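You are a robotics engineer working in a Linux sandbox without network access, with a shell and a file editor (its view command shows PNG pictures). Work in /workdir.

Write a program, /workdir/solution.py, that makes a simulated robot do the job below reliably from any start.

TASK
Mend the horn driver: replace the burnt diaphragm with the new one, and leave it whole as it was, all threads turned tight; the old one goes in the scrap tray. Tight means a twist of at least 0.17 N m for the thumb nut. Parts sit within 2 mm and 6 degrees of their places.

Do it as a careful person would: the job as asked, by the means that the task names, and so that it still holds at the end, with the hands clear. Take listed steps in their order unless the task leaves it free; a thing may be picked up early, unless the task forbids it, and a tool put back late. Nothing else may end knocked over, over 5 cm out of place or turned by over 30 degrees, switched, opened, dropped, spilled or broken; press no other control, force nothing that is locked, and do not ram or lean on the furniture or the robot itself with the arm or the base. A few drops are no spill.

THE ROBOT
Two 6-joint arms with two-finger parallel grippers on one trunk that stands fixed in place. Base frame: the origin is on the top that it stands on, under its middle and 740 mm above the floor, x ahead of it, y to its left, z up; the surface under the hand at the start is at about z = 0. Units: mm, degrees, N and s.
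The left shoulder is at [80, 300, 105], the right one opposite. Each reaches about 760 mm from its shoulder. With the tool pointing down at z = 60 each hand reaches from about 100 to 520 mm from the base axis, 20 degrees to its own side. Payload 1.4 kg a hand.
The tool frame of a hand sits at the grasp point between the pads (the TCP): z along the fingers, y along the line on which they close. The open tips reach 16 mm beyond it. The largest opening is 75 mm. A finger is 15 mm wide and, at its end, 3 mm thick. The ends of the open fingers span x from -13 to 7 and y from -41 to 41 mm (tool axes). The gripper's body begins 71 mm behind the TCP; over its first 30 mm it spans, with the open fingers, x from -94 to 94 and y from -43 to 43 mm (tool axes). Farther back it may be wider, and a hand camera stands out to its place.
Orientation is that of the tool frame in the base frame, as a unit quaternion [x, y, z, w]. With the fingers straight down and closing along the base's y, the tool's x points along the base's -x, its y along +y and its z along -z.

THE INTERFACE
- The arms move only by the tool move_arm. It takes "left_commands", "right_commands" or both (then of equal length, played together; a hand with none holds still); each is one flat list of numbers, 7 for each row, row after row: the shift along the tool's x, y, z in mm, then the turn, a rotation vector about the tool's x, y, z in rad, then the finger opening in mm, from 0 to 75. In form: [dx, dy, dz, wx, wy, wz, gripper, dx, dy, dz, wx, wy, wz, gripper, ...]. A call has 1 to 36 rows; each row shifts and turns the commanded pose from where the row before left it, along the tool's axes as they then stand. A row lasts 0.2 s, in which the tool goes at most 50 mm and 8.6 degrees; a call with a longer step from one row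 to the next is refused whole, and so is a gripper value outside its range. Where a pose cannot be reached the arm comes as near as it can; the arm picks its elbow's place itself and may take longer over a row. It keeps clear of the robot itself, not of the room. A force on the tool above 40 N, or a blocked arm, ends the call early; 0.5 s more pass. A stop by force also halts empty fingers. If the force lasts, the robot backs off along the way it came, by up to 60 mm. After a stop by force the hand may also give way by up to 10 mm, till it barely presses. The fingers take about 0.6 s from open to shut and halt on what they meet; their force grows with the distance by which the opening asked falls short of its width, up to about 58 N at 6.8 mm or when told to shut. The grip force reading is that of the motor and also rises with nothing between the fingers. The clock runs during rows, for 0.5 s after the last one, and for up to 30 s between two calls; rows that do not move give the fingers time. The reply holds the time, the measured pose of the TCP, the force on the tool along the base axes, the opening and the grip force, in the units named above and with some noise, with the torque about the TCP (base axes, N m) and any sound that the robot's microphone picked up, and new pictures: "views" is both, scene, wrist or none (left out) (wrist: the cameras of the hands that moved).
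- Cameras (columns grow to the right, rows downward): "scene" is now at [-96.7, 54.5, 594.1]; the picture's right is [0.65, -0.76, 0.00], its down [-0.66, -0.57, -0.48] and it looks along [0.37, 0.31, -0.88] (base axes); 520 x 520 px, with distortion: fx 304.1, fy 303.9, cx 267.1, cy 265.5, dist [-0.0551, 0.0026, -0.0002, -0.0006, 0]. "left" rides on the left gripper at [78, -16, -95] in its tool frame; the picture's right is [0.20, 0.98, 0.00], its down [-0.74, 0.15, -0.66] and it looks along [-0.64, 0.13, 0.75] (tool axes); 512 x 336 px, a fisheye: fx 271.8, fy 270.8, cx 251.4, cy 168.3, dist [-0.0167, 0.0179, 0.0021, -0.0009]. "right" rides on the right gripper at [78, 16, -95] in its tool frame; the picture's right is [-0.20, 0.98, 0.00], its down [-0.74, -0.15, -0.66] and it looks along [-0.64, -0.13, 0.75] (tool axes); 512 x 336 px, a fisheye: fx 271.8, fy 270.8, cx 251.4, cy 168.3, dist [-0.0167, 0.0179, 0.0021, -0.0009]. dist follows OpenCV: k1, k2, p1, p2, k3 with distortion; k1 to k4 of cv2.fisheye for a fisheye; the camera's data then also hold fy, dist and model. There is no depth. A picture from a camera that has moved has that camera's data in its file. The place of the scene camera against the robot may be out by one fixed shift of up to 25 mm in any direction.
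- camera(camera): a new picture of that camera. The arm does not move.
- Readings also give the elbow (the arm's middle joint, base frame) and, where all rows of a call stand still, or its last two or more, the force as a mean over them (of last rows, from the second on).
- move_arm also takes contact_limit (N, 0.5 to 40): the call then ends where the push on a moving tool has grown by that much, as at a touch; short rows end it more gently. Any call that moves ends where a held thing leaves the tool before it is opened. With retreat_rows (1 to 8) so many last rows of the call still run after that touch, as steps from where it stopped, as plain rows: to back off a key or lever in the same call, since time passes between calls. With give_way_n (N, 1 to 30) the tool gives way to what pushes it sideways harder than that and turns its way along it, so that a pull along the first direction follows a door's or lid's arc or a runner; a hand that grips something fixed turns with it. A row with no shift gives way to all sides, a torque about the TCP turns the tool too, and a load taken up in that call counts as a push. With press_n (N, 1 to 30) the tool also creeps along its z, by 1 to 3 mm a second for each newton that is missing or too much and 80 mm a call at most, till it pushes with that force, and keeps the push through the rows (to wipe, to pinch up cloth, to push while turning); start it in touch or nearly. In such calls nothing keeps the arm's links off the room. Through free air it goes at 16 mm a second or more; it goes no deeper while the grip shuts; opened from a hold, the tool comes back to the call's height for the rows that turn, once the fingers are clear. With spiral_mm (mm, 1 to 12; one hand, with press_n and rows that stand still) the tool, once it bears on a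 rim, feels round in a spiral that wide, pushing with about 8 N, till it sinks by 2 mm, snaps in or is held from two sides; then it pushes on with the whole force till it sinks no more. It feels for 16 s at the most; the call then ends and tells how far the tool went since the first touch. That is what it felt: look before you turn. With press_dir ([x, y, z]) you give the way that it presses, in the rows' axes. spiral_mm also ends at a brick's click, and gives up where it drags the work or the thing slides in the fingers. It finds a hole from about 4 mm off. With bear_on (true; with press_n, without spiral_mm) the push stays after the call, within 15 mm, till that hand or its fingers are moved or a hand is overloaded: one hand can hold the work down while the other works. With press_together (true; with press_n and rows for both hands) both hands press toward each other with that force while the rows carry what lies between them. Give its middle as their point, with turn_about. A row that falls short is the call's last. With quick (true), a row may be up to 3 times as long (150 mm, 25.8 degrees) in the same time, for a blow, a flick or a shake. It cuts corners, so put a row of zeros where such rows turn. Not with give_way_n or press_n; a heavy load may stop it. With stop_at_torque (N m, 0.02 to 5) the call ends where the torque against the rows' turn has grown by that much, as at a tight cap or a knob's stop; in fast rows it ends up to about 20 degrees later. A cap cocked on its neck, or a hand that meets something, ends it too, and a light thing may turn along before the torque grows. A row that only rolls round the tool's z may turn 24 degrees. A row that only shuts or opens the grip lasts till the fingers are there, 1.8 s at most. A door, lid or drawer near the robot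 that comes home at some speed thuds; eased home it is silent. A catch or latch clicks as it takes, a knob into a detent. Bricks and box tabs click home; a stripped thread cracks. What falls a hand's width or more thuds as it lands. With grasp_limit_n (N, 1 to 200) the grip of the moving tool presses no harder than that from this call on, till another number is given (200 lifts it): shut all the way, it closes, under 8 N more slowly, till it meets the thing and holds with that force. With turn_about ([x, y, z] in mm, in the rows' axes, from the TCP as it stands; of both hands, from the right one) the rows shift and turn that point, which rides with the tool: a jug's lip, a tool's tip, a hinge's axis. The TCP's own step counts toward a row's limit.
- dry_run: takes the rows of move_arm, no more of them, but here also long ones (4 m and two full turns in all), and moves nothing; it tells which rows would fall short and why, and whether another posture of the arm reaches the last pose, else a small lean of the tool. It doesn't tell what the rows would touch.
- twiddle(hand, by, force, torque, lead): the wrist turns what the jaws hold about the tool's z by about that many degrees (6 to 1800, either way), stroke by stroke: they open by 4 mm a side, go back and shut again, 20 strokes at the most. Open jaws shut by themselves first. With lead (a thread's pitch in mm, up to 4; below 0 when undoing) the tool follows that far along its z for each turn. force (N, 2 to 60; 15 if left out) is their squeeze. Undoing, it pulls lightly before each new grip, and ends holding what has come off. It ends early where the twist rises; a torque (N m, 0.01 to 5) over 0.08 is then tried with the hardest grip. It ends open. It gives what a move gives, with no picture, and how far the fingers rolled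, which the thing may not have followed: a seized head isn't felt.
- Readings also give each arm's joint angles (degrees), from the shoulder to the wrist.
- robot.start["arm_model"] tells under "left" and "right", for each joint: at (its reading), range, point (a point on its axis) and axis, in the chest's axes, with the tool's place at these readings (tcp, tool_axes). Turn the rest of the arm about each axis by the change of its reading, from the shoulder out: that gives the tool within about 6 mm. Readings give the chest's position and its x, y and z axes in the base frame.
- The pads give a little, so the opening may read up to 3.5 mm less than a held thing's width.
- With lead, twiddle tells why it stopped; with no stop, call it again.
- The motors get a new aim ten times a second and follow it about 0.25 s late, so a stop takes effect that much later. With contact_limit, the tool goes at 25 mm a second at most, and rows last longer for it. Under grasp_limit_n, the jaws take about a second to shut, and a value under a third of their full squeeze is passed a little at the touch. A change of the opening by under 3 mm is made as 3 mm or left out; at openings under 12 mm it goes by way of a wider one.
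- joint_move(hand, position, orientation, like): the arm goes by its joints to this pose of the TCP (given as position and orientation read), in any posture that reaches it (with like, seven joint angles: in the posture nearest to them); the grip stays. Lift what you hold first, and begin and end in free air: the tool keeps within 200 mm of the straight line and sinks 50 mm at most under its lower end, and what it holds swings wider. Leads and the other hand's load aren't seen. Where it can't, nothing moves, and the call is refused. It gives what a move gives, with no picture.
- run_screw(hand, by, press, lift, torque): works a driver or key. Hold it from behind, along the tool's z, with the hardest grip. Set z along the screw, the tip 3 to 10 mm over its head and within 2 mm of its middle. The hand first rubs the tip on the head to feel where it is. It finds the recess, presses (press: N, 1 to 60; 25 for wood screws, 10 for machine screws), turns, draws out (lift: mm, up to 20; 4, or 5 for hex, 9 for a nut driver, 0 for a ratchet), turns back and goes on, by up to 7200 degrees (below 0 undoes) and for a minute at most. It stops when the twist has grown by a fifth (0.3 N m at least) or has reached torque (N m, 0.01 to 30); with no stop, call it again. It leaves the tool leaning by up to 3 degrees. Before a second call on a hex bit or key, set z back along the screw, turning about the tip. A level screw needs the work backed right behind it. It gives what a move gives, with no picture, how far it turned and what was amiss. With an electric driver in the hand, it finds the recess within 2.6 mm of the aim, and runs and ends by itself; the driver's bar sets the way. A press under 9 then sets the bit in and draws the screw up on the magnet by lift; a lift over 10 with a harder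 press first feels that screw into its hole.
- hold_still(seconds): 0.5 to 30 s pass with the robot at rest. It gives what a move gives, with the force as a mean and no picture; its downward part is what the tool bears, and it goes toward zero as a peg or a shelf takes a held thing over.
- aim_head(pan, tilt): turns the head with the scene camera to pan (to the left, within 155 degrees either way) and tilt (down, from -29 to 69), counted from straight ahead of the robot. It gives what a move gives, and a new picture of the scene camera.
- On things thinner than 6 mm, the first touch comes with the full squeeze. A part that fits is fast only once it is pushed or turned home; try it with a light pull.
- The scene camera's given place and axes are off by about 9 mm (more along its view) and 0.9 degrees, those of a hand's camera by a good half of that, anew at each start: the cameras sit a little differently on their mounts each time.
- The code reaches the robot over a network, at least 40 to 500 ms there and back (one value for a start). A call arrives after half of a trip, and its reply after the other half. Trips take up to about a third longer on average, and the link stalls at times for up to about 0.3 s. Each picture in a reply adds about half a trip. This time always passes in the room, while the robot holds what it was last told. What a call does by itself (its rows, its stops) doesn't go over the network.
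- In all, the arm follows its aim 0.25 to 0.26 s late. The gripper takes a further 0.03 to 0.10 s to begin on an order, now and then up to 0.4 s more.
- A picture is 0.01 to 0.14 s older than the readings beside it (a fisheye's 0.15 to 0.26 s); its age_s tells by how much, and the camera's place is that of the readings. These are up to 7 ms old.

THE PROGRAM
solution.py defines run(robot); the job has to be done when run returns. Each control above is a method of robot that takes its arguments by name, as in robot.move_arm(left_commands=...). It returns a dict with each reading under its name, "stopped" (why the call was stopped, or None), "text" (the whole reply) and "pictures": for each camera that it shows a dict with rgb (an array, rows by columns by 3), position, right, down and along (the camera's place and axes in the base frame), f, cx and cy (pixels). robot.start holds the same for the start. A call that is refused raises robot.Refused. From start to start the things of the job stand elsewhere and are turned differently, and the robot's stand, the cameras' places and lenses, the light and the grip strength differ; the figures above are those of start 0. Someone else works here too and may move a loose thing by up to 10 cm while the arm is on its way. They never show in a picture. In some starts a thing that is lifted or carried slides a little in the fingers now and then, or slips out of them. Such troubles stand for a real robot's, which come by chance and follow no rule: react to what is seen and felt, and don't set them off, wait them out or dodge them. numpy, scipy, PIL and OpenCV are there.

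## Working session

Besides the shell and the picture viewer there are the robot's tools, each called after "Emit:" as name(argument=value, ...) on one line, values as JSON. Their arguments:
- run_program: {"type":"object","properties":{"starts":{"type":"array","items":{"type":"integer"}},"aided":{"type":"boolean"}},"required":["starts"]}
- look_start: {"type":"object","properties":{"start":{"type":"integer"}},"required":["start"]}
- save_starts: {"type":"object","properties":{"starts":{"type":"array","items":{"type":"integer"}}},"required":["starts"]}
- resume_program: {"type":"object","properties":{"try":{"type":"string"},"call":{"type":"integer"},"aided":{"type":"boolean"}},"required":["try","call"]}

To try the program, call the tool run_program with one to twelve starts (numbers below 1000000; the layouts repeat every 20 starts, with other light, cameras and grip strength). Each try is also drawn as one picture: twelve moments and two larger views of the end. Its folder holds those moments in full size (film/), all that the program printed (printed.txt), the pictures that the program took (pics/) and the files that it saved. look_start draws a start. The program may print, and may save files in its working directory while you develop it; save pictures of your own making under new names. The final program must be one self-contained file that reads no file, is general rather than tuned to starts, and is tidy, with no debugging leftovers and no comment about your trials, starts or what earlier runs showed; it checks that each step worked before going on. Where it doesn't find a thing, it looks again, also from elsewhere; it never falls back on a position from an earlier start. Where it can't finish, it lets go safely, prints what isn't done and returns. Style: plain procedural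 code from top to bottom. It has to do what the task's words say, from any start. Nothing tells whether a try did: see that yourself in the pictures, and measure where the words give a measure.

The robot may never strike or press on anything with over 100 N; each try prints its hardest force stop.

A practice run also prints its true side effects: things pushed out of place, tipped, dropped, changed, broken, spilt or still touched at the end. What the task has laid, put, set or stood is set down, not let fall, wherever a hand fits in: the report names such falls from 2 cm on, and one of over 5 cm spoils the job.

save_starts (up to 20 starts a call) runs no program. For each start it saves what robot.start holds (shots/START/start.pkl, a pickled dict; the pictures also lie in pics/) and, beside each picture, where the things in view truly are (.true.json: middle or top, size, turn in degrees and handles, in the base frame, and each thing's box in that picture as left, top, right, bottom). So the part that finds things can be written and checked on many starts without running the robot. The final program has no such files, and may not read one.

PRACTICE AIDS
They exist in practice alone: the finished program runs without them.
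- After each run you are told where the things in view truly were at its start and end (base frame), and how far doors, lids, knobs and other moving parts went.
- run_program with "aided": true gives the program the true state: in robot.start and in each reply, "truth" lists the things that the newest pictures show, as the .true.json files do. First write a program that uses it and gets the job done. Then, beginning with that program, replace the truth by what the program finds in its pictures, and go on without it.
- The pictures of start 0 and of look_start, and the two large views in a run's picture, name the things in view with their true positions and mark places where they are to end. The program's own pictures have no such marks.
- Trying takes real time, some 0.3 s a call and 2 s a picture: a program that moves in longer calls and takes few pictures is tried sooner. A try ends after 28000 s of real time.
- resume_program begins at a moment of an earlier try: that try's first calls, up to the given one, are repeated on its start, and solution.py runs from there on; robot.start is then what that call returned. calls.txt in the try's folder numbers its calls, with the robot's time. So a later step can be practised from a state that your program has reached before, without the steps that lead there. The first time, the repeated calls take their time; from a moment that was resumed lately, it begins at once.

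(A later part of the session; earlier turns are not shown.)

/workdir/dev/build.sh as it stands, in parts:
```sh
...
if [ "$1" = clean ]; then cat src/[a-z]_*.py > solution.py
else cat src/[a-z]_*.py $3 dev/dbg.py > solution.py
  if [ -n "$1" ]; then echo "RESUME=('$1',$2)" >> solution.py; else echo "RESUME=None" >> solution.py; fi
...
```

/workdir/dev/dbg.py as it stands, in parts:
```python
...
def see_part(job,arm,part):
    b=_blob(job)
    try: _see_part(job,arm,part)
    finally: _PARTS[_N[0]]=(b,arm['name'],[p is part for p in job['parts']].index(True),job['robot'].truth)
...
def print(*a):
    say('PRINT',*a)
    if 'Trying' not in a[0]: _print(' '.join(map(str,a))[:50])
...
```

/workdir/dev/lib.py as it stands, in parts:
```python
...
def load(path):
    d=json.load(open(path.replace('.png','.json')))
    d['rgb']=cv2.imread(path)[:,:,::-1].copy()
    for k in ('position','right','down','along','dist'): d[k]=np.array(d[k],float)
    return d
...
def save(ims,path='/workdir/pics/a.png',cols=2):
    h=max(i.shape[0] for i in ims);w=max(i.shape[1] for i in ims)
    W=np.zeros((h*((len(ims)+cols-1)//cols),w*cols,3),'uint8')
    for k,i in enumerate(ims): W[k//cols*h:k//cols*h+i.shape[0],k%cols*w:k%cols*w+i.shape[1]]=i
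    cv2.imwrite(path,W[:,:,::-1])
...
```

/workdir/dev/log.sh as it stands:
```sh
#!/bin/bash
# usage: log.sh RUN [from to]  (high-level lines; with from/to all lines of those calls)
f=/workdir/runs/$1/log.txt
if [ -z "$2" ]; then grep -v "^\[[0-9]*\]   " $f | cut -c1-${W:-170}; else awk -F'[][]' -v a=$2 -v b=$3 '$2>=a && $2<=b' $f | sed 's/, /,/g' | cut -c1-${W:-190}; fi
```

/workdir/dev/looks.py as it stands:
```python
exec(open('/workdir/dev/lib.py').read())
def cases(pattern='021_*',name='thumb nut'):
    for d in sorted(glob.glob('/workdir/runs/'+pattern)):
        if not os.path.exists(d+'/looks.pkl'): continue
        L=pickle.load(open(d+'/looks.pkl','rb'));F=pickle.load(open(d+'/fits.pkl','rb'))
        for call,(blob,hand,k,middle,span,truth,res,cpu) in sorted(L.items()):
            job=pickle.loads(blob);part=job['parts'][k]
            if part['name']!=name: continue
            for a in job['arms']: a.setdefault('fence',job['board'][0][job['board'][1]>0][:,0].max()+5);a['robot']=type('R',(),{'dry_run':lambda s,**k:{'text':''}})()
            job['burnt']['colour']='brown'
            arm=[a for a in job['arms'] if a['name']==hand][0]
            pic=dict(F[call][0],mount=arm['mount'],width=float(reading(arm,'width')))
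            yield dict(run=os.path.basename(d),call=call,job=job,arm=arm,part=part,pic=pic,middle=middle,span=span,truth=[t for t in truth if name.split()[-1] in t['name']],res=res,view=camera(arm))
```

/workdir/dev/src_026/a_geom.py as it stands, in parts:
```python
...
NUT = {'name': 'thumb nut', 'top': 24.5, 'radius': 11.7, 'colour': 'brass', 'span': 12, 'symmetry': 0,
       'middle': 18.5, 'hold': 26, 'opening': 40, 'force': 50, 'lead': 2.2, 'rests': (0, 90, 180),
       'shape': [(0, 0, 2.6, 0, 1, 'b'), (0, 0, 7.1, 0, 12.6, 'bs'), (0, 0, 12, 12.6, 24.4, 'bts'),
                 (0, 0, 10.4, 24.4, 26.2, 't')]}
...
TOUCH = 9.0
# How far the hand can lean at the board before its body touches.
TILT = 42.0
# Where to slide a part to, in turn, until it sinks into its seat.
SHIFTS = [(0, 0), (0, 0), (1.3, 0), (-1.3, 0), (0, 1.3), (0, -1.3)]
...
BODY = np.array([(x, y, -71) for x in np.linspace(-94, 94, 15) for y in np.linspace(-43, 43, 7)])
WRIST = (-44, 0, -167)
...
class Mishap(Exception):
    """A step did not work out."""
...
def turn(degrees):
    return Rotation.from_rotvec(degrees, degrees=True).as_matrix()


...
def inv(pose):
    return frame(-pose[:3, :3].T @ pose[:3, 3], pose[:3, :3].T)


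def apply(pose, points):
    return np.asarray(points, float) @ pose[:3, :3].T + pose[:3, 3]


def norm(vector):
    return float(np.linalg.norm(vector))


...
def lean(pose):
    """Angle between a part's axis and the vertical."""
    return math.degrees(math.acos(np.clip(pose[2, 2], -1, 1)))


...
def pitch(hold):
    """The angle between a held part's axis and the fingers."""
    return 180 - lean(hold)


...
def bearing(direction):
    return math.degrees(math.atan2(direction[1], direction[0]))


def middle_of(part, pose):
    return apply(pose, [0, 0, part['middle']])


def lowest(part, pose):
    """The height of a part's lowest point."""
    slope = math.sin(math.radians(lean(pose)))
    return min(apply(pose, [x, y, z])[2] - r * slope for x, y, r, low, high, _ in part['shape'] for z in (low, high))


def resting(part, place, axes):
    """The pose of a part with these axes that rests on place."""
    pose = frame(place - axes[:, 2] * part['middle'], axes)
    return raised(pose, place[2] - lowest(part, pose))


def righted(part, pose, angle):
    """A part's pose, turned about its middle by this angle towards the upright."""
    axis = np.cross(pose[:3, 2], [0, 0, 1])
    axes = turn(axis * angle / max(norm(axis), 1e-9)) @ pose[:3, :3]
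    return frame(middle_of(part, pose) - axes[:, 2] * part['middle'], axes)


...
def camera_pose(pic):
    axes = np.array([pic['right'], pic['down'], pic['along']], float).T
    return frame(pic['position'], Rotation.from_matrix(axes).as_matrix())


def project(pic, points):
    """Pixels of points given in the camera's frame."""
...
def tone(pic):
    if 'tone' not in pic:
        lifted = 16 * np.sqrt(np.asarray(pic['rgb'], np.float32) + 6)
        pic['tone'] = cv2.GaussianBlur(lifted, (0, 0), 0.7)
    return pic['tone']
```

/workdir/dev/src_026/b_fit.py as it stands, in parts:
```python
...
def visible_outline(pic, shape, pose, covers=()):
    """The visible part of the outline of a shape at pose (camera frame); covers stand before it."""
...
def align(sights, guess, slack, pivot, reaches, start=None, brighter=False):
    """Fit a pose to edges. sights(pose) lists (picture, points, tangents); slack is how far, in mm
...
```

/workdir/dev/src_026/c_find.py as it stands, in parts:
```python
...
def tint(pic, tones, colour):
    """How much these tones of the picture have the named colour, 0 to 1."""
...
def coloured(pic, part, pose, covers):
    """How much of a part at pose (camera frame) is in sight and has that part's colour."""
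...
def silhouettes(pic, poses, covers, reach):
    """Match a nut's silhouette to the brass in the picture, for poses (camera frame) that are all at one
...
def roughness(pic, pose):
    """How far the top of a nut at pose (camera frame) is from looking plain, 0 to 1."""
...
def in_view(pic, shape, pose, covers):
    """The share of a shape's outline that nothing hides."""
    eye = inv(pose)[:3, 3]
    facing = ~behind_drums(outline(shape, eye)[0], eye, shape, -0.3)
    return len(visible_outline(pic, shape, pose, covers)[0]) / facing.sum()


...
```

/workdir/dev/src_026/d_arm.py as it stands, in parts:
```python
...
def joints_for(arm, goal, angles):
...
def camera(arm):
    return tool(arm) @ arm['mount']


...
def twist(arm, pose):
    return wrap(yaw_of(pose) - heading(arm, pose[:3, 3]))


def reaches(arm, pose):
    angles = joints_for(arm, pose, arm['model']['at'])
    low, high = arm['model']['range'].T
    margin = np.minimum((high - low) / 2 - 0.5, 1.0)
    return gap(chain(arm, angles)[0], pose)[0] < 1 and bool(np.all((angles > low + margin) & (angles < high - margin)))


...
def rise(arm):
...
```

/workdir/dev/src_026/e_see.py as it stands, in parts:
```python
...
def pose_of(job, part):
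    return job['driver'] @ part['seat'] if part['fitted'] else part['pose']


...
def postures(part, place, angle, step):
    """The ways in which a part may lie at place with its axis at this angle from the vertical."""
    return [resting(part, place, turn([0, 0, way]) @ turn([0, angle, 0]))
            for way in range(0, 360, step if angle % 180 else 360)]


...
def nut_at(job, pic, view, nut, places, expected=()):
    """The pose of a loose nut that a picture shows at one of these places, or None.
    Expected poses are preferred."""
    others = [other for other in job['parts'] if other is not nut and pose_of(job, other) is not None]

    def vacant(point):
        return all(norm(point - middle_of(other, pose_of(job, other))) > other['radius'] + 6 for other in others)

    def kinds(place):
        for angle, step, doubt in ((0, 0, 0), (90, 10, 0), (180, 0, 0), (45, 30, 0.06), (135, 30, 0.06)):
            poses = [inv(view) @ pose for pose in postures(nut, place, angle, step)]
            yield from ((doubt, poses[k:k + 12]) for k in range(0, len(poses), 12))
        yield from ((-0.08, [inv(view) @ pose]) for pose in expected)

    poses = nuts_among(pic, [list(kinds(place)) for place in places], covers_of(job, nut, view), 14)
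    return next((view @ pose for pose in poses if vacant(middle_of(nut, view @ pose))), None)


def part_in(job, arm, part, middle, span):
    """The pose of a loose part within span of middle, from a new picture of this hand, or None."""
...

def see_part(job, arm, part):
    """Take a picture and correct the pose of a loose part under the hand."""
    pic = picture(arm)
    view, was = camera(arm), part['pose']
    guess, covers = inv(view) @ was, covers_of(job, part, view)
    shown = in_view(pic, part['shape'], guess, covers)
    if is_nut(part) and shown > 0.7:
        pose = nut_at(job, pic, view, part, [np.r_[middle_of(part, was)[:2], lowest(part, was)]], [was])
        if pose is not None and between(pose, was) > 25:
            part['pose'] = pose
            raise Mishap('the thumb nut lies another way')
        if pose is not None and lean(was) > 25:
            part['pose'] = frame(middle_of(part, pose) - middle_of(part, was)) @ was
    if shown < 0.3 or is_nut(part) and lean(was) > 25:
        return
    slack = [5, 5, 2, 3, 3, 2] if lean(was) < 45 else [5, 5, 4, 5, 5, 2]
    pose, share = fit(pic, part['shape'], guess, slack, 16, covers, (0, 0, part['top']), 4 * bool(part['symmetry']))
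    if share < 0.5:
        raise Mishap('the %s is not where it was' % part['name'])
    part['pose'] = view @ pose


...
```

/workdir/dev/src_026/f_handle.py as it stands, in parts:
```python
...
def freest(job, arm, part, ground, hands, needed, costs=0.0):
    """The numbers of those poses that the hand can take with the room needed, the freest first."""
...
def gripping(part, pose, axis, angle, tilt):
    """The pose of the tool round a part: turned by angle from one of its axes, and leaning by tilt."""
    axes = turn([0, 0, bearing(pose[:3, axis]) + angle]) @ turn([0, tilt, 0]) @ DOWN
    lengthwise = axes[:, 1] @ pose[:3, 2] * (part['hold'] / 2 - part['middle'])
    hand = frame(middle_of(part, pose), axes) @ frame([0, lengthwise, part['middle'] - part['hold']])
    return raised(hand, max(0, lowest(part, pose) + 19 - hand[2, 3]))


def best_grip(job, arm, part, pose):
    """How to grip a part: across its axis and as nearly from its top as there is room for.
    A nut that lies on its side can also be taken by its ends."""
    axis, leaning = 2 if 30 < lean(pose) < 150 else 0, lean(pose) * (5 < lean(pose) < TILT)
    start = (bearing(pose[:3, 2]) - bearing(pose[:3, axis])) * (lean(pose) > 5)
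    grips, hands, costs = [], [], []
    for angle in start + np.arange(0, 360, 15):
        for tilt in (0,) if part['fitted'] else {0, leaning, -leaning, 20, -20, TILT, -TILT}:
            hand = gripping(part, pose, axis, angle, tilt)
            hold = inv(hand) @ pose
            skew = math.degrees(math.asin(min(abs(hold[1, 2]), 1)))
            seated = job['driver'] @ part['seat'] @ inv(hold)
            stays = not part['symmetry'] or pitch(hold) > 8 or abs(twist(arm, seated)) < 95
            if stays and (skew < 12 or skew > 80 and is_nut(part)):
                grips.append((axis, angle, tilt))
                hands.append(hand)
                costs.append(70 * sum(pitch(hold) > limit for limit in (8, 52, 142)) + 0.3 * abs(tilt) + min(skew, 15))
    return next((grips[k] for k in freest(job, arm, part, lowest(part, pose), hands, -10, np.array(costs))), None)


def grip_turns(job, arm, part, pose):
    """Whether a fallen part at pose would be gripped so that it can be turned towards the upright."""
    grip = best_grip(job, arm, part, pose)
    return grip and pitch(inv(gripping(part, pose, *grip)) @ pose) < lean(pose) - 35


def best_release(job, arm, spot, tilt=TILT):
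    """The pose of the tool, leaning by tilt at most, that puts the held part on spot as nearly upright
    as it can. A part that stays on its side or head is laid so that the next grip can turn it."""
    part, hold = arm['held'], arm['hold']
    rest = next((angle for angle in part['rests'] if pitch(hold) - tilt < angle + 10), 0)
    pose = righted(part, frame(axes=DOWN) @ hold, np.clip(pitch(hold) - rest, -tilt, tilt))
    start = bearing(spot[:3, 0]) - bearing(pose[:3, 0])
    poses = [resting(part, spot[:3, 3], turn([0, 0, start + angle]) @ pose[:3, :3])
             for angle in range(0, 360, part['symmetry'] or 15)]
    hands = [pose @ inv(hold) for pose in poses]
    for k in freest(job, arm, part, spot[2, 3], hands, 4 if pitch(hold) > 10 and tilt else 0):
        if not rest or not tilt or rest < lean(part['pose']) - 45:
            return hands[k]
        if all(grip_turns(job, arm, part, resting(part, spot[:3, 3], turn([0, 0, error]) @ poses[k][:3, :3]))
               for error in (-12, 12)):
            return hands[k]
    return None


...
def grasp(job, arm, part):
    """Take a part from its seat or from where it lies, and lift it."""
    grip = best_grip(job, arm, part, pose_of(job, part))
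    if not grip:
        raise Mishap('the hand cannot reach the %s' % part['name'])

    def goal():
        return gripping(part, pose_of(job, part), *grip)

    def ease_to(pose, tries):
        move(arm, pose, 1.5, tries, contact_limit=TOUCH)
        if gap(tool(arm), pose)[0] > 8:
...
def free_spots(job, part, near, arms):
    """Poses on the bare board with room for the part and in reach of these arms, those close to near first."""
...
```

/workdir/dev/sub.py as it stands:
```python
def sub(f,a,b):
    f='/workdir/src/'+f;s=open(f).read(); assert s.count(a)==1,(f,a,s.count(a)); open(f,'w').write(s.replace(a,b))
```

```bash
cd /workdir && W=140 dev/log.sh 026_start1057 270 277 | grep -v "fit n" | cut -c1-140;  W=140 dev/log.sh 026_start1050 174 182 | grep -v "fit n\|truth" | cut -c1-140; python3 - <<'E'
import re,glob,math
# releases with a leaning hand: Fz at let_go
for f in sorted(glob.glob('/workdir/runs/02[456]_*/log.txt')):
    L=open(f).read().split('\n');out=[]
    for i,l in enumerate(L):
        m=re.search(r"<lower (\[[^\]]*\])/(\d+) 2 -> ([-\d.]+)",l)
        if m and int(m.group(2))<150:
            p=[x for x in L[i-3:i] if '. move' in x][-1];k=re.search(r"F (\[[^\]]*\]) M (\[[^\]]*\])",p);F=eval(k.group(1));M=eval(k.group(2))
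            t=[x for x in L[i:i+14] if 'truth' in x and 'thumb' in x]
            tt=re.findall(r"thumb nu [-\d,]+ t(\d+)",t[-1]) if t else ''
            out.append('h%.0f/l%d/%s'%(float(m.group(3)),1000*math.hypot(*M[:2])/max(F[2],1),','.join(tt)))
    if out: print(f[14:17],f[23:27],' '.join(out[:9]))
E
```

```text
[270]   . move l 13 [-23.6,30.6,2.5] -85 g40  t 465.8 [374.6,370.9,137.8] F [2.2,0.5,2.7] M [-0.01,0.06,-0.06] w 39.7 0.0 j [78.0,72.8]  
[271]   . move l 7 [-5.3,2.4,60.5] 0 g40  t 468.0 [373.3,360.9,79.4] F [-0.9,-1.2,-0.2] M [0.05,0.04,0.01] w 39.7 0.0 j [79.2,53.2]  
[272]   . move l 1 [0.0,0.0,0.0] 0 g40 views=wrist t 469.0 [373.1,361.3,79.3] F [-0.5,0.0,0.7] M [0.01,0.02,0.01] w 39.7 0.0 j [79.2,53.2]  
[273]   . move l 1 [-15.1,1.8,18.8] 0 g40  t 470.4 [371.0,360.0,55.4] F [0.5,-0.8,0.9] M [0.02,0.09,0.03] w 39.7 0.1 j [76.9,51.3]  
[274]   . move l 1 [0.0,0.0,0.0] 0 g40 views=wrist t 471.4 [371.0,359.9,55.3] F [-1.1,-0.2,-0.1] M [0.04,0.03,-0.01] w 39.7 0.1 j [76.9,51.3
[275]   . move l 2 [-17.0,-0.5,18.9] 0 g40 conta=9.0 t 473.5 [372.1,360.3,42.2] F [-2.0,0.1,6.9] M [0.73,-0.14,0.14] w 39.4 0.0 j [73.9,51.3
[276]   . move l 1 [-8.3,0.9,9.1] 0 g40 conta=9.0 t 474.8 [373.1,359.8,42.5] F [-0.2,0.8,12.1] M [1.34,-0.27,0.13] w 39.4 0.1 j [72.9,50.5] 
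[277]   . move l 1 [-9.0,2.2,8.8] 0 g40 conta=9.0 t 476.0 [372.8,360.3,40.8] F [-0.9,0.1,17.2] M [1.75,-0.38,0.18] w 39.4 0.0 j [72.6,50.5] 
[277] PRINT Trying again: the hand does not get down to the thumb nut
[174]   . move l 1 [0.0,0.0,0.0] 0 g40 views=wrist t 278.0 [395.1,332.8,64.6] F [-0.5,0.5,0.3] M [-0.02,0.01,-0.03] w 39.8 0.1 j [87.7,-51.7
[175]   . move l 1 [-17.7,5.6,14.7] 0 g40 conta=9.0 t 279.8 [398.4,331.4,45.3] F [-2.3,1.7,2.0] M [-0.18,-0.04,-0.07] w 39.8 0.1 j [86.7,-50
[176]   . move l 1 [-3.2,1.0,2.3] 0 g40 conta=9.0 t 280.7 [399.5,331.7,46.3] F [-1.7,1.2,2.2] M [-0.2,0.02,-0.11] w 40.0 0.2 j [86.8,-50.9] 
[177]   . move l 1 [-4.0,-0.1,3.1] 0 g40 conta=9.0 t 281.4 [399.4,331.6,46.1] F [-2.4,1.2,5.1] M [-0.6,0.02,-0.07] w 39.8 0.0 j [86.8,-50.8]
[178]   . move l 1 [-3.8,0.0,3.0] 0 g40 conta=9.0 t 282.2 [399.6,331.8,45.5] F [0.9,0.1,7.8] M [-0.83,0.03,0.03] w 39.8 0.2 j [86.6,-51.0]  
[179]   . move l 1 [-3.5,-0.3,2.5] 0 g40 conta=9.0 t 283.0 [399.8,331.6,45.2] F [2.9,-0.7,10.0] M [-1.21,0.0,0.13] w 39.8 0.1 j [86.3,-50.9]
[180]   . move l 1 [0.0,0.0,0.0] 0 g40 views=wrist t 283.8 [399.7,331.6,45.1] F [2.6,-0.2,10.5] M [-1.13,0.03,0.12] w 39.8 0.0 j [86.3,-50.9
[181]   . move l 1 [4.4,-0.1,12.0] 0 g40 conta=9.0 t 285.1 [399.5,333.8,42.4] F [2.7,-3.4,13.3] M [-1.55,0.01,0.17] w 39.8 0.2 j [83.4,-52.2
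[182]   . move l 1 [4.9,-0.9,8.4] 0 g40 conta=9.0 t 286.3 [397.1,334.8,40.3] F [0.4,-4.3,15.3] M [-1.83,-0.04,0.21] w 39.8 0.1 j [82.7,-52.3
[182] PRINT Trying again: the hand does not get down to the thumb nut
024 1020 h3/l19/71 h3/l13/0 h0/l12/ h0/l18/
024 1021 h4/l12/0 h0/l10/0 h5/l0/0
024 1023 h-2/l12/0
024 1024 h2/l7/0
024 1026 h-0/l23/0
024 1028 h0/l8/0
025 1030 h-0/l50/0
025 1032 h2/l12/0 h0/l14/0
025 1033 h1/l16/90 h-0/l3/0
025 1034 h7/l102/0
025 1037 h2/l5/72 h2/l5/0
025 1038 h1/l5/0
025 1044 h-1/l4/0 h-1/l6/0 h-5/l6/0 h-3/l10/0
026 1035 h4/l10/0
026 1046 h-6/l31/0
026 1050 h1/l12/90 h-1/l4/0
026 1051 h18/l24/150 h17/l3/149 h18/l5/180 h7/l13/90 h7/l12/0 h-1/l17/0
026 1052 h1/l17/0
026 1053 h3/l14/72 h2/l16/0
026 1054 h-1/l63/ h4/l19/90 h2/l5/0
026 1055 h2/l17/90 h1/l22/0 h6/l106/90
026 1056 h-2/l18/0
026 1057 h-3/l9/0
026 1058 h1/l24/0 h1/l13/0
```

```bash
cd /workdir && W=150 dev/log.sh 026_start1051 200 233 | grep -v "fit n\|None$" | cut -c1-150 | awk 'NR<8 || NR>22' | head -34; RAW=1 python3 dev/show.py 026_start1055 95,220 2 "" 2 2>&1 | tail -1; sed -n 1,12p dev/show.py
```

```text
[200]   . move l 2 [0.0,0.0,0.0] 0 g0 grasp=50 t 375.8 [339.9,209.1,48.7] F [0.1,-0.5,0.1] M [0.03,0.04,0.0] w 22.8 50.3 j [85.6,-4.5]  
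[200] <take_hold thumb nut [335.3,215.3,51.9]/179 -> None [5.6,-0.16,-7.47] pitch 159.55 tcp [337.9,214.59,42.97]
[201]   . move l 1 [0.0,0.0,0.0] 0 g0 views=wrist t 376.9 [340.0,209.1,48.8] F [0.6,-0.2,1.2] M [0.03,-0.02,-0.02] w 22.8 49.9 j [85.6,-4.5]  
[201] hold [7.4,-1.5,-9.4]/23
[202]   . move l 4 [21.0,-1.8,-86.5] 0 g0  t 378.5 [343.1,207.4,56.7] F [-0.8,0.1,-1.2] M [-0.01,0.01,0.0] w 22.8 50.2 j [86.8,-4.5]  left hand out of
[202]   truth ['thumb nu 343,205,37 t179 y-70']
[203]   . move l 4 [17.4,-1.0,-78.3] 0 g0  t 380.2 [347.8,206.3,140.2] F [0.2,0.1,-1.0] M [-0.01,-0.01,0.03] w 22.8 50.3 j [84.5,-5.0]  
[210]   truth ['thumb nu 370,233,47 t177 y-85']
[211]   . move l 1 [-7.4,1.4,13.8] 0 g0  t 390.6 [369.3,235.6,62.7] F [1.7,0.1,0.6] M [-0.02,0.03,0.01] w 22.8 49.9 j [87.5,-20.0]  left hand out of r
[211]   truth ['thumb nu 369,233,44 t178 y-85']
[212]   . move l 1 [0.0,0.0,0.0] 0 g0 views=wrist t 391.8 [369.2,235.6,62.6] F [0.0,0.3,-0.3] M [-0.05,-0.01,-0.02] w 22.8 50.6 j [87.5,-20.0]  
[212] hold [8.2,-1.5,-10.3]/24
[213]   . move l 1 [-8.0,1.7,13.3] 0 g0  t 393.3 [368.9,235.6,60.5] F [-0.5,-0.7,0.3] M [-0.05,0.01,-0.04] w 22.8 50.4 j [87.5,-20.0]  left hand out o
[213]   truth ['thumb nu 369,233,42 t178 y-85']
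[214]   . move l 1 [-7.6,1.8,11.2] 0 g0  t 394.5 [368.3,235.7,58.3] F [1.0,-0.5,-0.5] M [-0.01,0.01,0.01] w 22.8 49.7 j [87.4,-19.9]  left hand out of
[214]   truth ['thumb nu 368,233,39 t179 y-85']
[215]   . move l 1 [-7.3,2.1,8.9] 0 g0  t 395.6 [368.6,236.5,55.6] F [-0.1,0.6,0.1] M [0.0,0.02,-0.03] w 22.8 49.5 j [87.4,-19.9]  left hand out of re
[215]   truth ['thumb nu 368,234,37 t179 y-85']
[216]   . move l 1 [-3.9,1.0,-0.3] 0 g0  t 396.7 [368.2,236.4,54.5] F [-1.1,-0.2,-0.1] M [-0.06,0.02,-0.01] w 22.8 50.4 j [87.3,-19.9]  left hand out 
[216]   truth ['thumb nu 368,234,35 t179 y-85']
[217]   . move l 1 [-4.2,1.3,-0.4] 0 g0  t 397.9 [368.2,236.4,54.4] F [-0.6,1.0,0.5] M [0.03,0.03,-0.02] w 22.8 49.7 j [87.3,-19.9]  left hand out of 
[218]   . move l 1 [-4.2,1.3,-0.5] 0 g0  t 399.0 [367.6,236.6,53.6] F [-0.2,0.2,0.9] M [-0.06,0.03,0.02] w 22.8 49.9 j [87.3,-19.9]  left hand out of 
[218]   truth ['thumb nu 367,234,34 t180 y-85']
[219]   . move l 1 [-4.7,1.5,-0.7] 0 g0  t 400.2 [367.6,236.8,52.2] F [0.0,0.1,-0.5] M [0.0,-0.03,0.01] w 22.8 50.0 j [87.3,-19.9]  left hand out of r
[219]   truth ['thumb nu 367,234,33 t180 y-85']
[220]   . move l 1 [-4.9,1.4,-0.7] 0 g0  t 401.3 [367.6,236.8,52.2] F [-0.6,-0.4,-0.7] M [-0.02,0.05,0.02] w 22.8 50.2 j [87.3,-19.9]  left hand out o
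[220]   truth ['thumb nu 366,234,33 t180 y-85']
[221]   . move l 1 [-4.9,1.4,-0.7] 0 g0  t 402.5 [367.0,237.0,50.9] F [0.3,-0.2,0.2] M [-0.02,0.01,-0.03] w 22.8 50.9 j [87.3,-19.9]  left hand out of
[221]   truth ['thumb nu 366,234,32 t180 y-85']
[222]   . move l 1 [-5.4,1.6,-0.9] 0 g0  t 403.7 [367.0,237.0,50.8] F [0.5,0.2,-0.3] M [0.0,0.02,-0.03] w 22.8 50.1 j [87.3,-19.9]  left hand out of r
[223]   . move l 1 [-5.4,1.6,-0.9] 0 g0  t 404.8 [366.9,237.1,49.9] F [0.3,-0.5,0.9] M [-0.01,0.01,-0.04] w 22.8 50.2 j [87.3,-19.9]  left hand out of
[223]   truth ['thumb nu 366,234,31 t179 y-85']
[224]   . move l 1 [-5.6,1.6,-1.0] 0 g0  t 406.1 [366.3,237.4,48.7] F [-1.3,0.3,-0.5] M [-0.09,-0.05,-0.01] w 22.8 50.2 j [87.3,-19.5]  left hand out 
[224]   truth ['thumb nu 365,235,29 t179 y-85']
ValueError: invalid literal for int() with base 10: ''
exec(open('/workdir/dev/lib.py').read())
# show.py run call,call,... [scale] [crop] [cols]
a=sys.argv[1:];F=pickle.load(open(f'/workdir/runs/{a[0]}/fits.pkl','rb'))
calls=[int(c) for c in a[1].split(',')] if a[1]!='all' else sorted(F)
sc=float(a[2]) if len(a)>2 else 1.5
crop=[int(v) for v in a[3].split(',')] if len(a)>3 and a[3]!='-' else None
ims=[]
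for c in calls:
    c=min(F,key=lambda k:abs(k-c));pic,fits=F[c]
    cols=[(0,255,0),(255,255,0),(0,255,255),(255,0,255),(255,128,0)]
    ims.append(draw(pic,[(over(pic,f[0],f[2],f[4]),cols[i%5]) for i,f in enumerate(fits)] if not os.environ.get('RAW') else [],sc,crop,text='%d: '%c+' '.join('%.2f'%f[3] for f in fits)))
save(ims,cols=int(a[4]) if len(a)>4 else 2)
```

```bash
cd /workdir && RAW=1 python3 dev/show.py 026_start1055 95,218,220,281 2.2 110,20,400,260 2
```

```text
(no output)
```

View /workdir/pics/a.png

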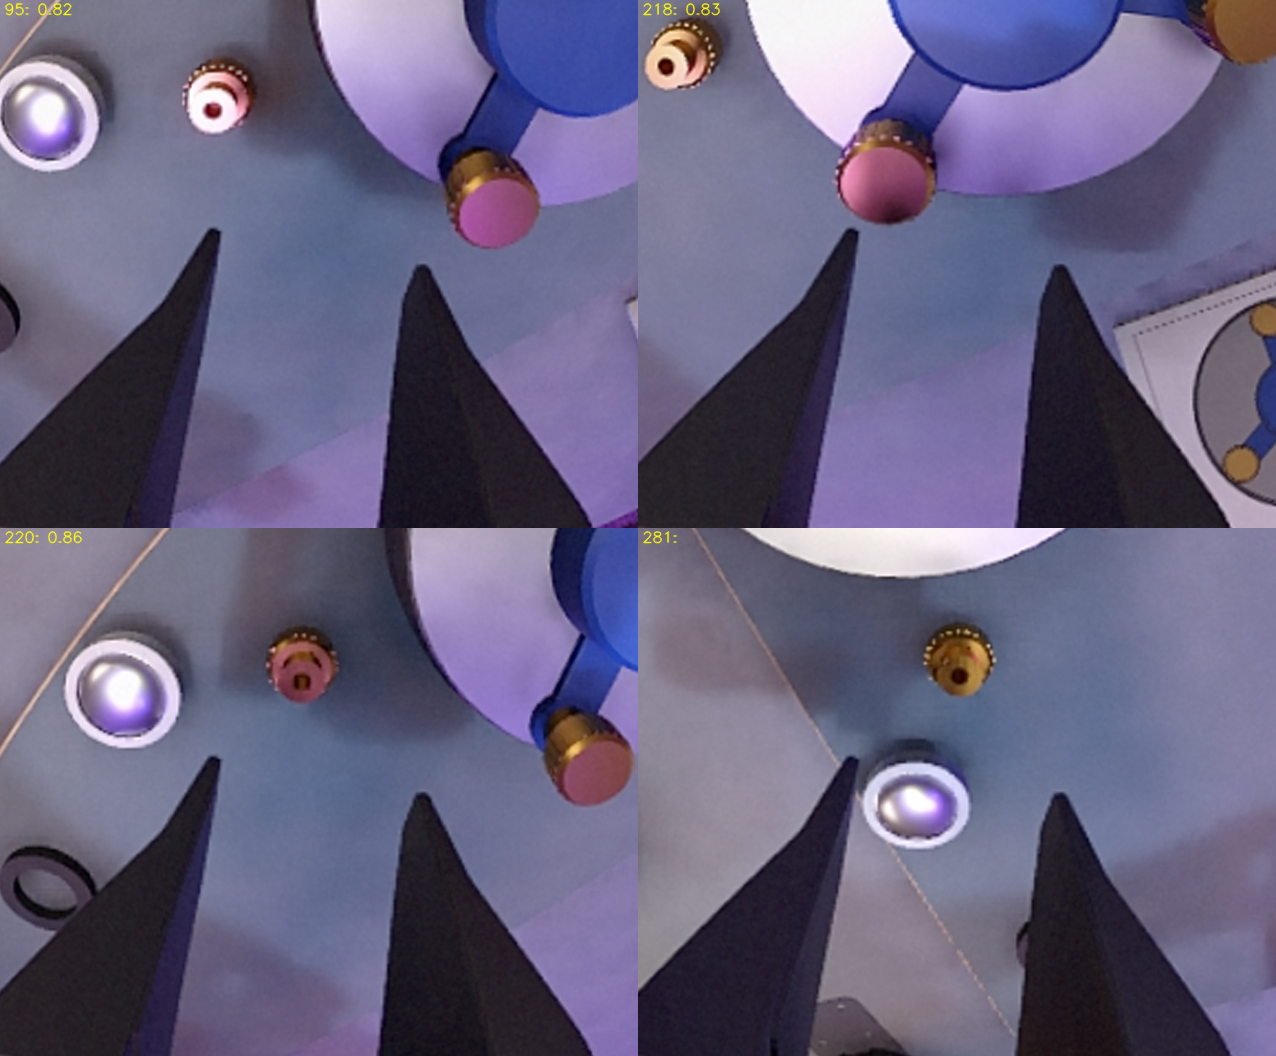

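```bash
cd /workdir && cat > /tmp/k4.py <<'E'
exec(open('/workdir/dev/looks.py').read())
import builtins
def nuts_among(pic, groups, covers, reach):
    def sights(pose): return [(pic, *visible_outline(pic, NUT['shape'], pose, covers))]
    options, found = [], []
    for kinds in groups:
        matches = iter(silhouettes(pic, [pose for _, poses in kinds for pose in poses], covers, reach))
        options += [(*max(itertools.islice(matches, len(poses)), key=first), doubt) for doubt, poses in kinds]
    out=[]
    for match, guess, doubt in sorted(options, key=lambda option: option[2] - option[0])[:16]:
        pose, share = align(sights, guess, [2, 2, 3, 3, 3, 3], (0, 0, 14), (3, 2, 2))
        out.append((match+.15*share-.1*roughness(pic,pose)-doubt,match,share,roughness(pic,pose),V[0]@pose))
    for m in sorted(out,key=first,reverse=True)[:5]: print('   %.2f m%.2f s%.2f r%.2f'%m[:4],np.round(middle_of(NUT,m[4])),int(lean(m[4])))
    return []
V=[0];ims=[]
for c in cases('026_start1055'):
    if c['call'] in (95,97,147,218,220,277,281):
        print(c['call']);V[0]=c['view']
        picture=lambda arm:c['pic'];glimpse_driver=lambda *a:None
        part_in(c['job'],c['arm'],c['part'],c['middle'],c['span'])
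        uv=project(c['pic'],apply(inv(c['view']),[[256,-2,29]]))[0].astype(int);u,v=uv
        t=tint(c['pic'],tone(c['pic']),'brass')
        if 30<u<480 and 30<v<305: ims+=[cv2.resize(np.hstack([c['pic']['rgb'][v-30:v+30,u-30:u+30],(255*np.dstack([t]*3)[v-30:v+30,u-30:u+30]).astype('uint8')]),None,fx=3,fy=3)]
save(ims,cols=3)
E
python3 /tmp/k4.py
```

```text
95
   0.80 m0.75 s0.48 r0.30 [257.   4.  24.] 178
   0.77 m0.76 s0.27 r0.30 [260.   5.  29.] 90
   0.77 m0.75 s0.36 r0.30 [261.   4.  30.] 89
   0.75 m0.75 s0.20 r0.30 [255.   4.  29.] 89
   0.72 m0.77 s0.29 r0.30 [256.   3.  31.] 134
97
   1.06 m0.94 s0.80 r0.00 [308. 146.  98.] 1
   1.02 m0.96 s0.57 r0.30 [256.  -1.  26.] 178
   0.97 m0.96 s0.77 r1.00 [254.  -1.  31.] 1
   0.95 m0.93 s0.73 r0.30 [254.  -2.  29.] 136
   0.94 m0.89 s0.53 r0.30 [257.  -3.  28.] 90
147
   0.81 m0.75 s0.61 r0.30 [255.   0.  28.] 178
   0.73 m0.72 s0.74 r1.00 [254.   2.  36.] 1
   0.73 m0.70 s0.37 r0.30 [258.   4.  29.] 90
   0.72 m0.70 s0.37 r0.30 [253.   4.  29.] 88
   0.71 m0.71 s0.54 r0.30 [256.  -0.  31.] 136
218
   1.06 m0.97 s0.79 r0.30 [256.  -0.  28.] 178
   1.06 m0.96 s0.83 r0.30 [256.   2.  31.] 177
   0.98 m0.93 s0.54 r0.30 [256.   2.  30.] 88
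   0.97 m0.96 s0.66 r0.30 [256.   3.  35.] 135
   0.96 m0.95 s0.63 r0.30 [256.   2.  31.] 135
220
   1.06 m0.96 s0.84 r0.30 [255.  -0.  28.] 178
   0.97 m0.96 s0.75 r1.00 [253.   1.  35.] 0
   0.95 m0.90 s0.57 r0.30 [257.  -1.  30.] 90
   0.95 m0.92 s0.40 r0.30 [257.  -0.  30.] 91
   0.94 m0.96 s0.44 r0.30 [255.  -1.  30.] 136
277
   1.05 m0.96 s0.82 r0.30 [254.   0.  29.] 178
   1.05 m0.96 s0.80 r0.30 [255.  -0.  27.] 178
   0.97 m0.96 s0.75 r1.00 [253.   1.  35.] 1
   0.97 m0.96 s0.73 r1.00 [253.   2.  37.] 1
   0.96 m0.96 s0.59 r0.30 [256.  -0.  29.] 136
281
   1.06 m0.97 s0.79 r0.30 [259.   1.  26.] 179
   0.97 m0.95 s0.81 r1.00 [260.   4.  34.] 0
   0.95 m0.95 s0.59 r0.30 [259.   2.  29.] 137
   0.94 m0.90 s0.46 r0.30 [259.   4.  28.] 90
   0.90 m0.87 s0.35 r0.30 [257.   1.  30.] 91
```

View /workdir/pics/a.png

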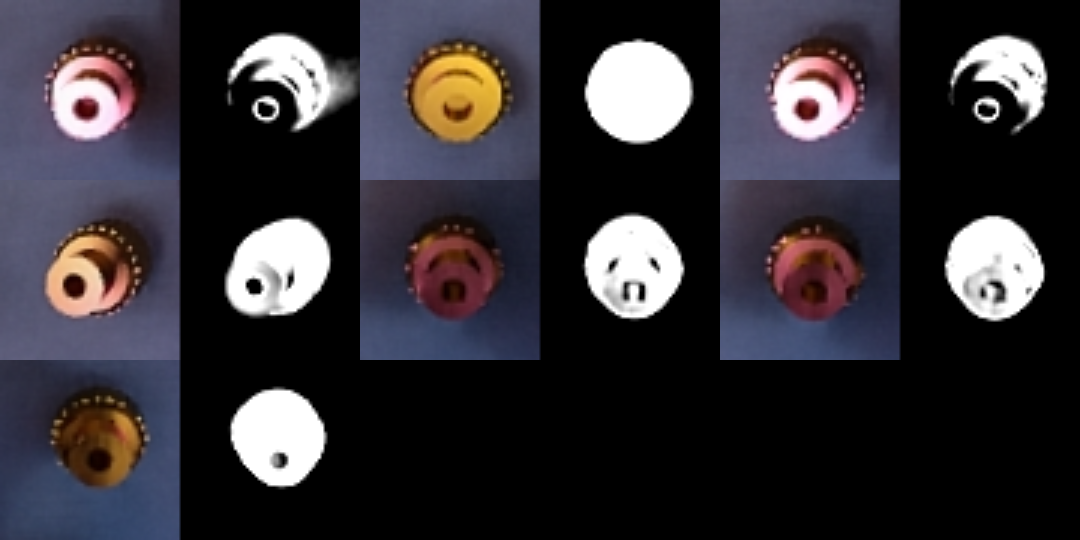

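```bash
cd /workdir && cat > /tmp/k5.py <<'E'
exec(open('/workdir/dev/looks.py').read())
c=[c for c in cases('026_start1050') if c['call']==353][0]
job,arm,part=c['job'],c['arm'],c['part'];pose=part['pose']=c['res'];print('fence',arm['fence'],'way',bearing(pose[:3,2]),np.round(middle_of(part,pose)),arm['model']['range'].tolist())
for angle in (0,90,180,270):
  for tilt in (0,20,-20,-30,-42):
    h=gripping(part,pose,2,angle,tilt)
    print(angle,tilt,'tw%d'%twist(arm,h),'wx%d'%apply(h,WRIST)[0],'bx%d'%(apply(h,BODY)[:,0].max()-70),reaches(arm,h),np.round(joints_for(arm,h,arm['model']['at'])[[1,3,4,5,6]]))
P=pickle.load(open('/workdir/runs/026_start1031/parts.pkl','rb'));F=pickle.load(open('/workdir/runs/026_start1031/fits.pkl','rb'))
for call,(blob,hand,k,truth) in sorted(P.items()):
    job=pickle.loads(blob);part=job['parts'][k]
    if call<290: continue
    arm=job['arms'][0];pic=F[call][0];view=camera_pose(pic)
    f=F[call][1]
    if f: print(call,int(lean(part['pose'])),'share %.2f'%f[-1][3],'col %.2f'%coloured(pic,part,f[-1][1],f[-1][4]),'view %.2f'%in_view(pic,part['shape'],f[-1][1],f[-1][4]))
E
python3 /tmp/k5.py; python3 dev/show.py 026_start1031 298,304,308,311,324,328 1.6 100,0,400,250 3
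```

```text
fence 451.130185548327 way 169.45458129932314 [477. 346.  13.] [[-148.0, 173.0], [-88.0, 118.0], [0.0, 0.0], [2.0, 175.0], [-88.0, 88.0], [2.0, 178.0], [-118.0, 118.0]]
0 0 tw163 wx433 bx507 False [ 27.  96.  58.  90. 161.]
0 20 tw163 wx377 bx475 False [ 14. 121.  27.  83. 159.]
0 -20 tw163 wx495 bx528 False [ 46.  64.  89.  95. 165.]
0 -30 tw163 wx525 bx533 False [ 61.  39. 109.  97. 167.]
0 -42 tw163 wx559 bx535 False [ 76.  15. 129. 100. 169.]
90 0 tw-106 wx474 bx472 True [  35.   83.   62.   90. -101.]
90 20 tw-106 wx464 bx466 True [ 35.  89.  55. 110. -93.]
90 -20 tw-106 wx485 bx475 True [  40.   73.   73.   71. -110.]
90 -30 tw-107 wx491 bx476 True [  45.   66.   81.   63. -116.]
90 -42 tw-107 wx497 bx477 False [  54.   55.   94.   53. -124.]
180 0 tw-16 wx520 bx507 True [ 46.  63.  70.  90. -15.]
180 20 tw-16 wx576 bx528 False [ 68.  31. 100.  95. -13.]
180 -20 tw-16 wx459 bx475 True [ 27.  95.  39.  84. -17.]
180 -30 tw-16 wx428 bx456 True [ 19. 109.  23.  81. -17.]
180 -42 tw-17 wx394 bx432 True [ 13. 123.   4.  76. -16.]
270 0 tw73 wx490 bx472 True [41. 74. 66. 90. 68.]
270 20 tw73 wx501 bx475 True [52. 60. 78. 73. 60.]
270 -20 tw73 wx479 bx466 True [ 34.  83.  58. 109.  75.]
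270 -30 tw73 wx473 bx462 True [ 33.  86.  55. 119.  78.]
270 -42 tw74 wx467 bx458 True [ 33.  89.  53. 132.  83.]
298 168 share 0.49 col 0.31 view 0.70
307 55 share 0.87 col 0.97 view 0.96
309 54 share 0.77 col 0.59 view 0.98
311 54 share 0.28 col 0.01 view 0.95
320 54 share 0.80 col 0.95 view 0.93
322 54 share 0.84 col 0.66 view 0.97
328 54 share 0.37 col 0.00 view 0.95
338 169 share 0.41 col 0.35 view 0.75
347 169 share 0.46 col 0.34 view 0.78
361 147 share 0.36 col 0.35 view 1.00
370 168 share 0.45 col 0.31 view 0.54
```

View /workdir/pics/a.png

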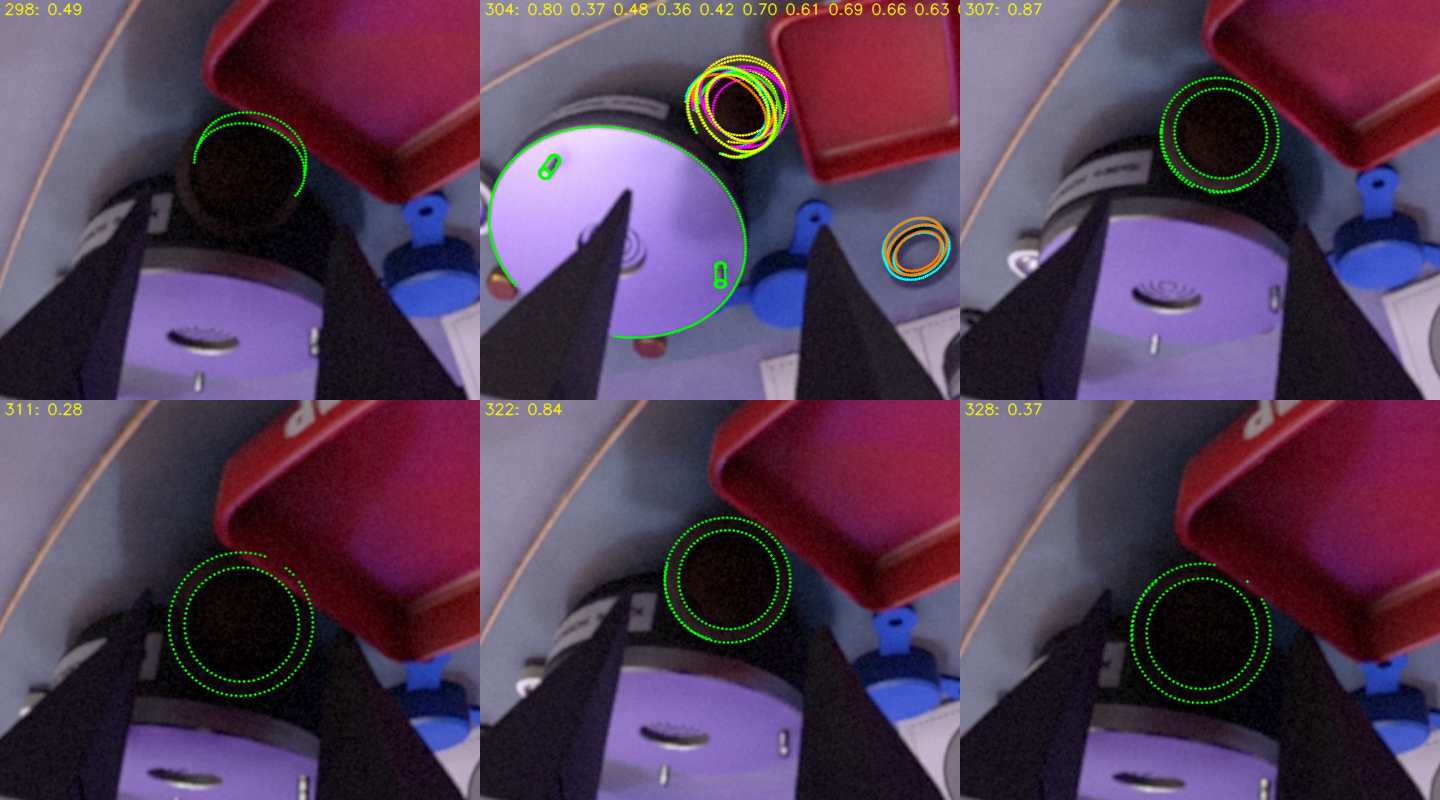

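```bash
cd /workdir && python3 - <<'E'
exec(open('dev/sub.py').read())
# A
sub('a_geom.py','''# How far the hand can lean at the board before its body touches.
TILT = 42.0
''','''# How far the hand can lean at the board before its body touches; less when gripping with its back down.
TILT, BACK_TILT = 42.0, 37.0
''')
sub('f_handle.py',"{0, leaning, -leaning, 20, -20, TILT, -TILT}","{0, leaning, -leaning, 20, -20, BACK_TILT, -TILT}")
sub('f_handle.py','''                costs.append(70 * sum(pitch(hold) > limit for limit in (8, 52, 142)) + 0.3 * abs(tilt) + min(skew, 15))
''','''                costs.append(70 * sum(pitch(hold) > limit for limit in (8, 56, 146)) + 0.3 * abs(tilt) + min(skew, 15)
                             + 30 * (1 - hold[0, 2]) * (56 < pitch(hold) < 120))
''')
sub('f_handle.py','''    """How to grip a part: across its axis and as nearly from its top as there is room for.
    A nut that lies on its side can also be taken by its ends."""''','''    """How to grip a part: across its axis and as nearly from its top as there is room for, else with
    its top towards the camera. A nut that lies on its side can also be taken by its ends."""''')
sub('f_handle.py',"< lean(pose) - 35","< lean(pose) - 30")
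sub('f_handle.py',"if pitch(hold) - tilt < angle + 10), 0)","if pitch(hold) - tilt < angle + 16), 0)")
# B
sub('f_handle.py','''    as it can. A part that stays on its side or head is laid so that the next grip can turn it."""''',
'''    as it can. A part that stays on its side or head is laid so that the next grip can turn it, which is
    most often with its top towards the robot."""''')
sub('f_handle.py','''    for k in freest(job, arm, part, spot[2, 3], hands, 4 if pitch(hold) > 10 and tilt else 0):
''','''    outward = np.array(poses)[:, :2, 2] @ (spot[:2, 3] - arm['base']) / norm(spot[:2, 3] - arm['base'])
    for k in freest(job, arm, part, spot[2, 3], hands, 4 if pitch(hold) > 10 and tilt else 0, 80 * outward * bool(rest)):
''')
# D
sub('e_see.py',"    others = [other for other in job['parts'] if other is not nut and pose_of(job, other) is not None]\n",
"    others = [other for other in job['nuts'] + [job['burnt']] if other is not nut]\n")
# E
sub('f_handle.py','''    """Take a part from its seat or from where it lies, and lift it."""
    grip = best_grip(job, arm, part, pose_of(job, part))
''','''    """Take a part from its seat or from where it lies, and lift it. The wrist passes the fence only
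    as far as it must."""
    grips = (best_grip(job, dict(arm, fence=arm['fence'] + past), part, pose_of(job, part)) for past in (0, 25, 50))
    grip = next(filter(None, grips), None)
''')
# F
sub('f_handle.py','''        else:
            see_part(job, arm, part)
    ease_to''','''        elif not see_part(job, arm, part) and height:
            raise Mishap('the %s is not where it was' % part['name'])
    ease_to''')
sub('f_handle.py','''            see_part(job, arm, part)
            rise(arm)
''','''            if not see_part(job, arm, part):
                raise Mishap('the %s is not where it was put' % part['name'])
            rise(arm)
''')
sub('e_see.py','''    """Take a picture and correct the pose of a loose part under the hand."""''','''    """Take a picture and correct the pose of a loose part under the hand. Tells whether it may still be there."""''')
sub('e_see.py','''and lean(was) > 25:
        return
''','''and lean(was) > 25:
        return True
''')
sub('e_see.py','''    if share < 0.5:
        raise Mishap('the %s is not where it was' % part['name'])
    part['pose'] = view @ pose
''','''    if share > 0.5:
        part['pose'] = view @ pose
    return share > 0.5
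''')
s=open('dev/dbg.py').read().replace("    try: _see_part(job,arm,part)","    try: return _see_part(job,arm,part)");open('dev/dbg.py','w').write(s)
E
dev/build.sh; python3 dev/lint.py
cat > /tmp/k6.py <<'E'
# simulate the righting sequence with the planner only
exec(open('/workdir/dev/looks.py').read())
import time
def sim(job,arm,part,pose):
    out=[]
    for n in range(7):
        arm['held']=None;part['pose']=pose
        grip=next(filter(None,(best_grip(job,dict(arm,fence=arm['fence']+p),part,pose) for p in (0,25,50))),None)
        if not grip: return out+['NOGRIP']
        h=gripping(part,pose,*grip);arm['held']=part;arm['hold']=inv(h)@pose
        if pitch(arm['hold'])<=10: return out+['ok']
        for tilt,spot in itertools.product((TILT,0),free_spots(job,part,h[:3,3],[arm])):
            g=best_release(job,arm,spot,tilt)
            if g is not None: break
        else: return out+['NOSPOT']
        p=g@arm['hold'];p=righted(part,p,min((lean(p)-a for a in part['rests']),key=abs));pose=resting(part,np.r_[middle_of(part,p)[:2],16],turn([0,0,RNG.normal()*5])@p[:3,:3])
        out.append('%d%s'%(pitch(arm['hold']),'' if tilt else '*'))
    return out+['LOOP']
RNG=np.random.default_rng(0)
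run,call=sys.argv[1],int(sys.argv[2])
c=[c for c in cases(run) if c['call']==call][0];job,arm,part=c['job'],c['arm'],c['part'];t=time.time()
P=np.r_[middle_of(part,c['res'])[:2],16*(lowest(part,c['res'])>8)]
print(run,call,np.round(P),' | '.join(' '.join(sim(job,arm,part,p)) for p in [c['res']]+postures(part,P,90,45)+postures(part,P,180,45)),'%.0fs'%(time.time()-t))
E
nproc; for a in "026_start1055 634" "026_start1051 365" "026_start1050 353" "026_start1057 269" "026_start1057 214" "026_start1035 128"; do OMP_NUM_THREADS=1 python3 /tmp/k6.py $a & done; wait
```

```text
unused [] long []
2
026_start1051 365 [238. -46.  16.] 90 47 ok | 132 52 ok | 89 48 ok | 89 48 ok | 47 ok | 48 ok | 89 48 ok | 89 48 ok | 132 48 ok | 138 90 48 ok 10s
026_start1035 128 [303.  -4.  16.] 49 ok | 132 48 ok | 132 48 ok | 89 48 ok | 89 47 ok | 48 ok | 48 ok | 89 48 ok | 89 48 ok | 138 48 ok 12s
026_start1055 634 [293. -38.  16.] 88 48 ok | 132 52 ok | 89 48 ok | 89 48 ok | 89 47 ok | 48 ok | 52 ok | 89 48 ok | 89 48 ok | 138 89 47 ok 14s
026_start1050 353 [477. 346.   0.] 70 47 ok | 109 48 ok | 89 52 ok | 89 53 ok | 47 ok | 69 48 ok | 89 48 ok | 89 48 ok | 132 52 ok | 138 90 52 ok 18s
026_start1057 269 [378. 351.  16.] 50 ok | 89 52 ok | 69 53 ok | 52 ok | 89 52 ok | 89 48 ok | 109 48 ok | 109 48 ok | 89 48 ok | 143 110 48 ok 20s
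026_start1057 214 [315. 474.  16.] 90 52 ok | 89 53 ok | 89 52 ok | 52 ok | 47 ok | 109 48 ok | 89 48 ok | 89 48 ok | 52 ok | 180 143 89 48 ok 21s
```

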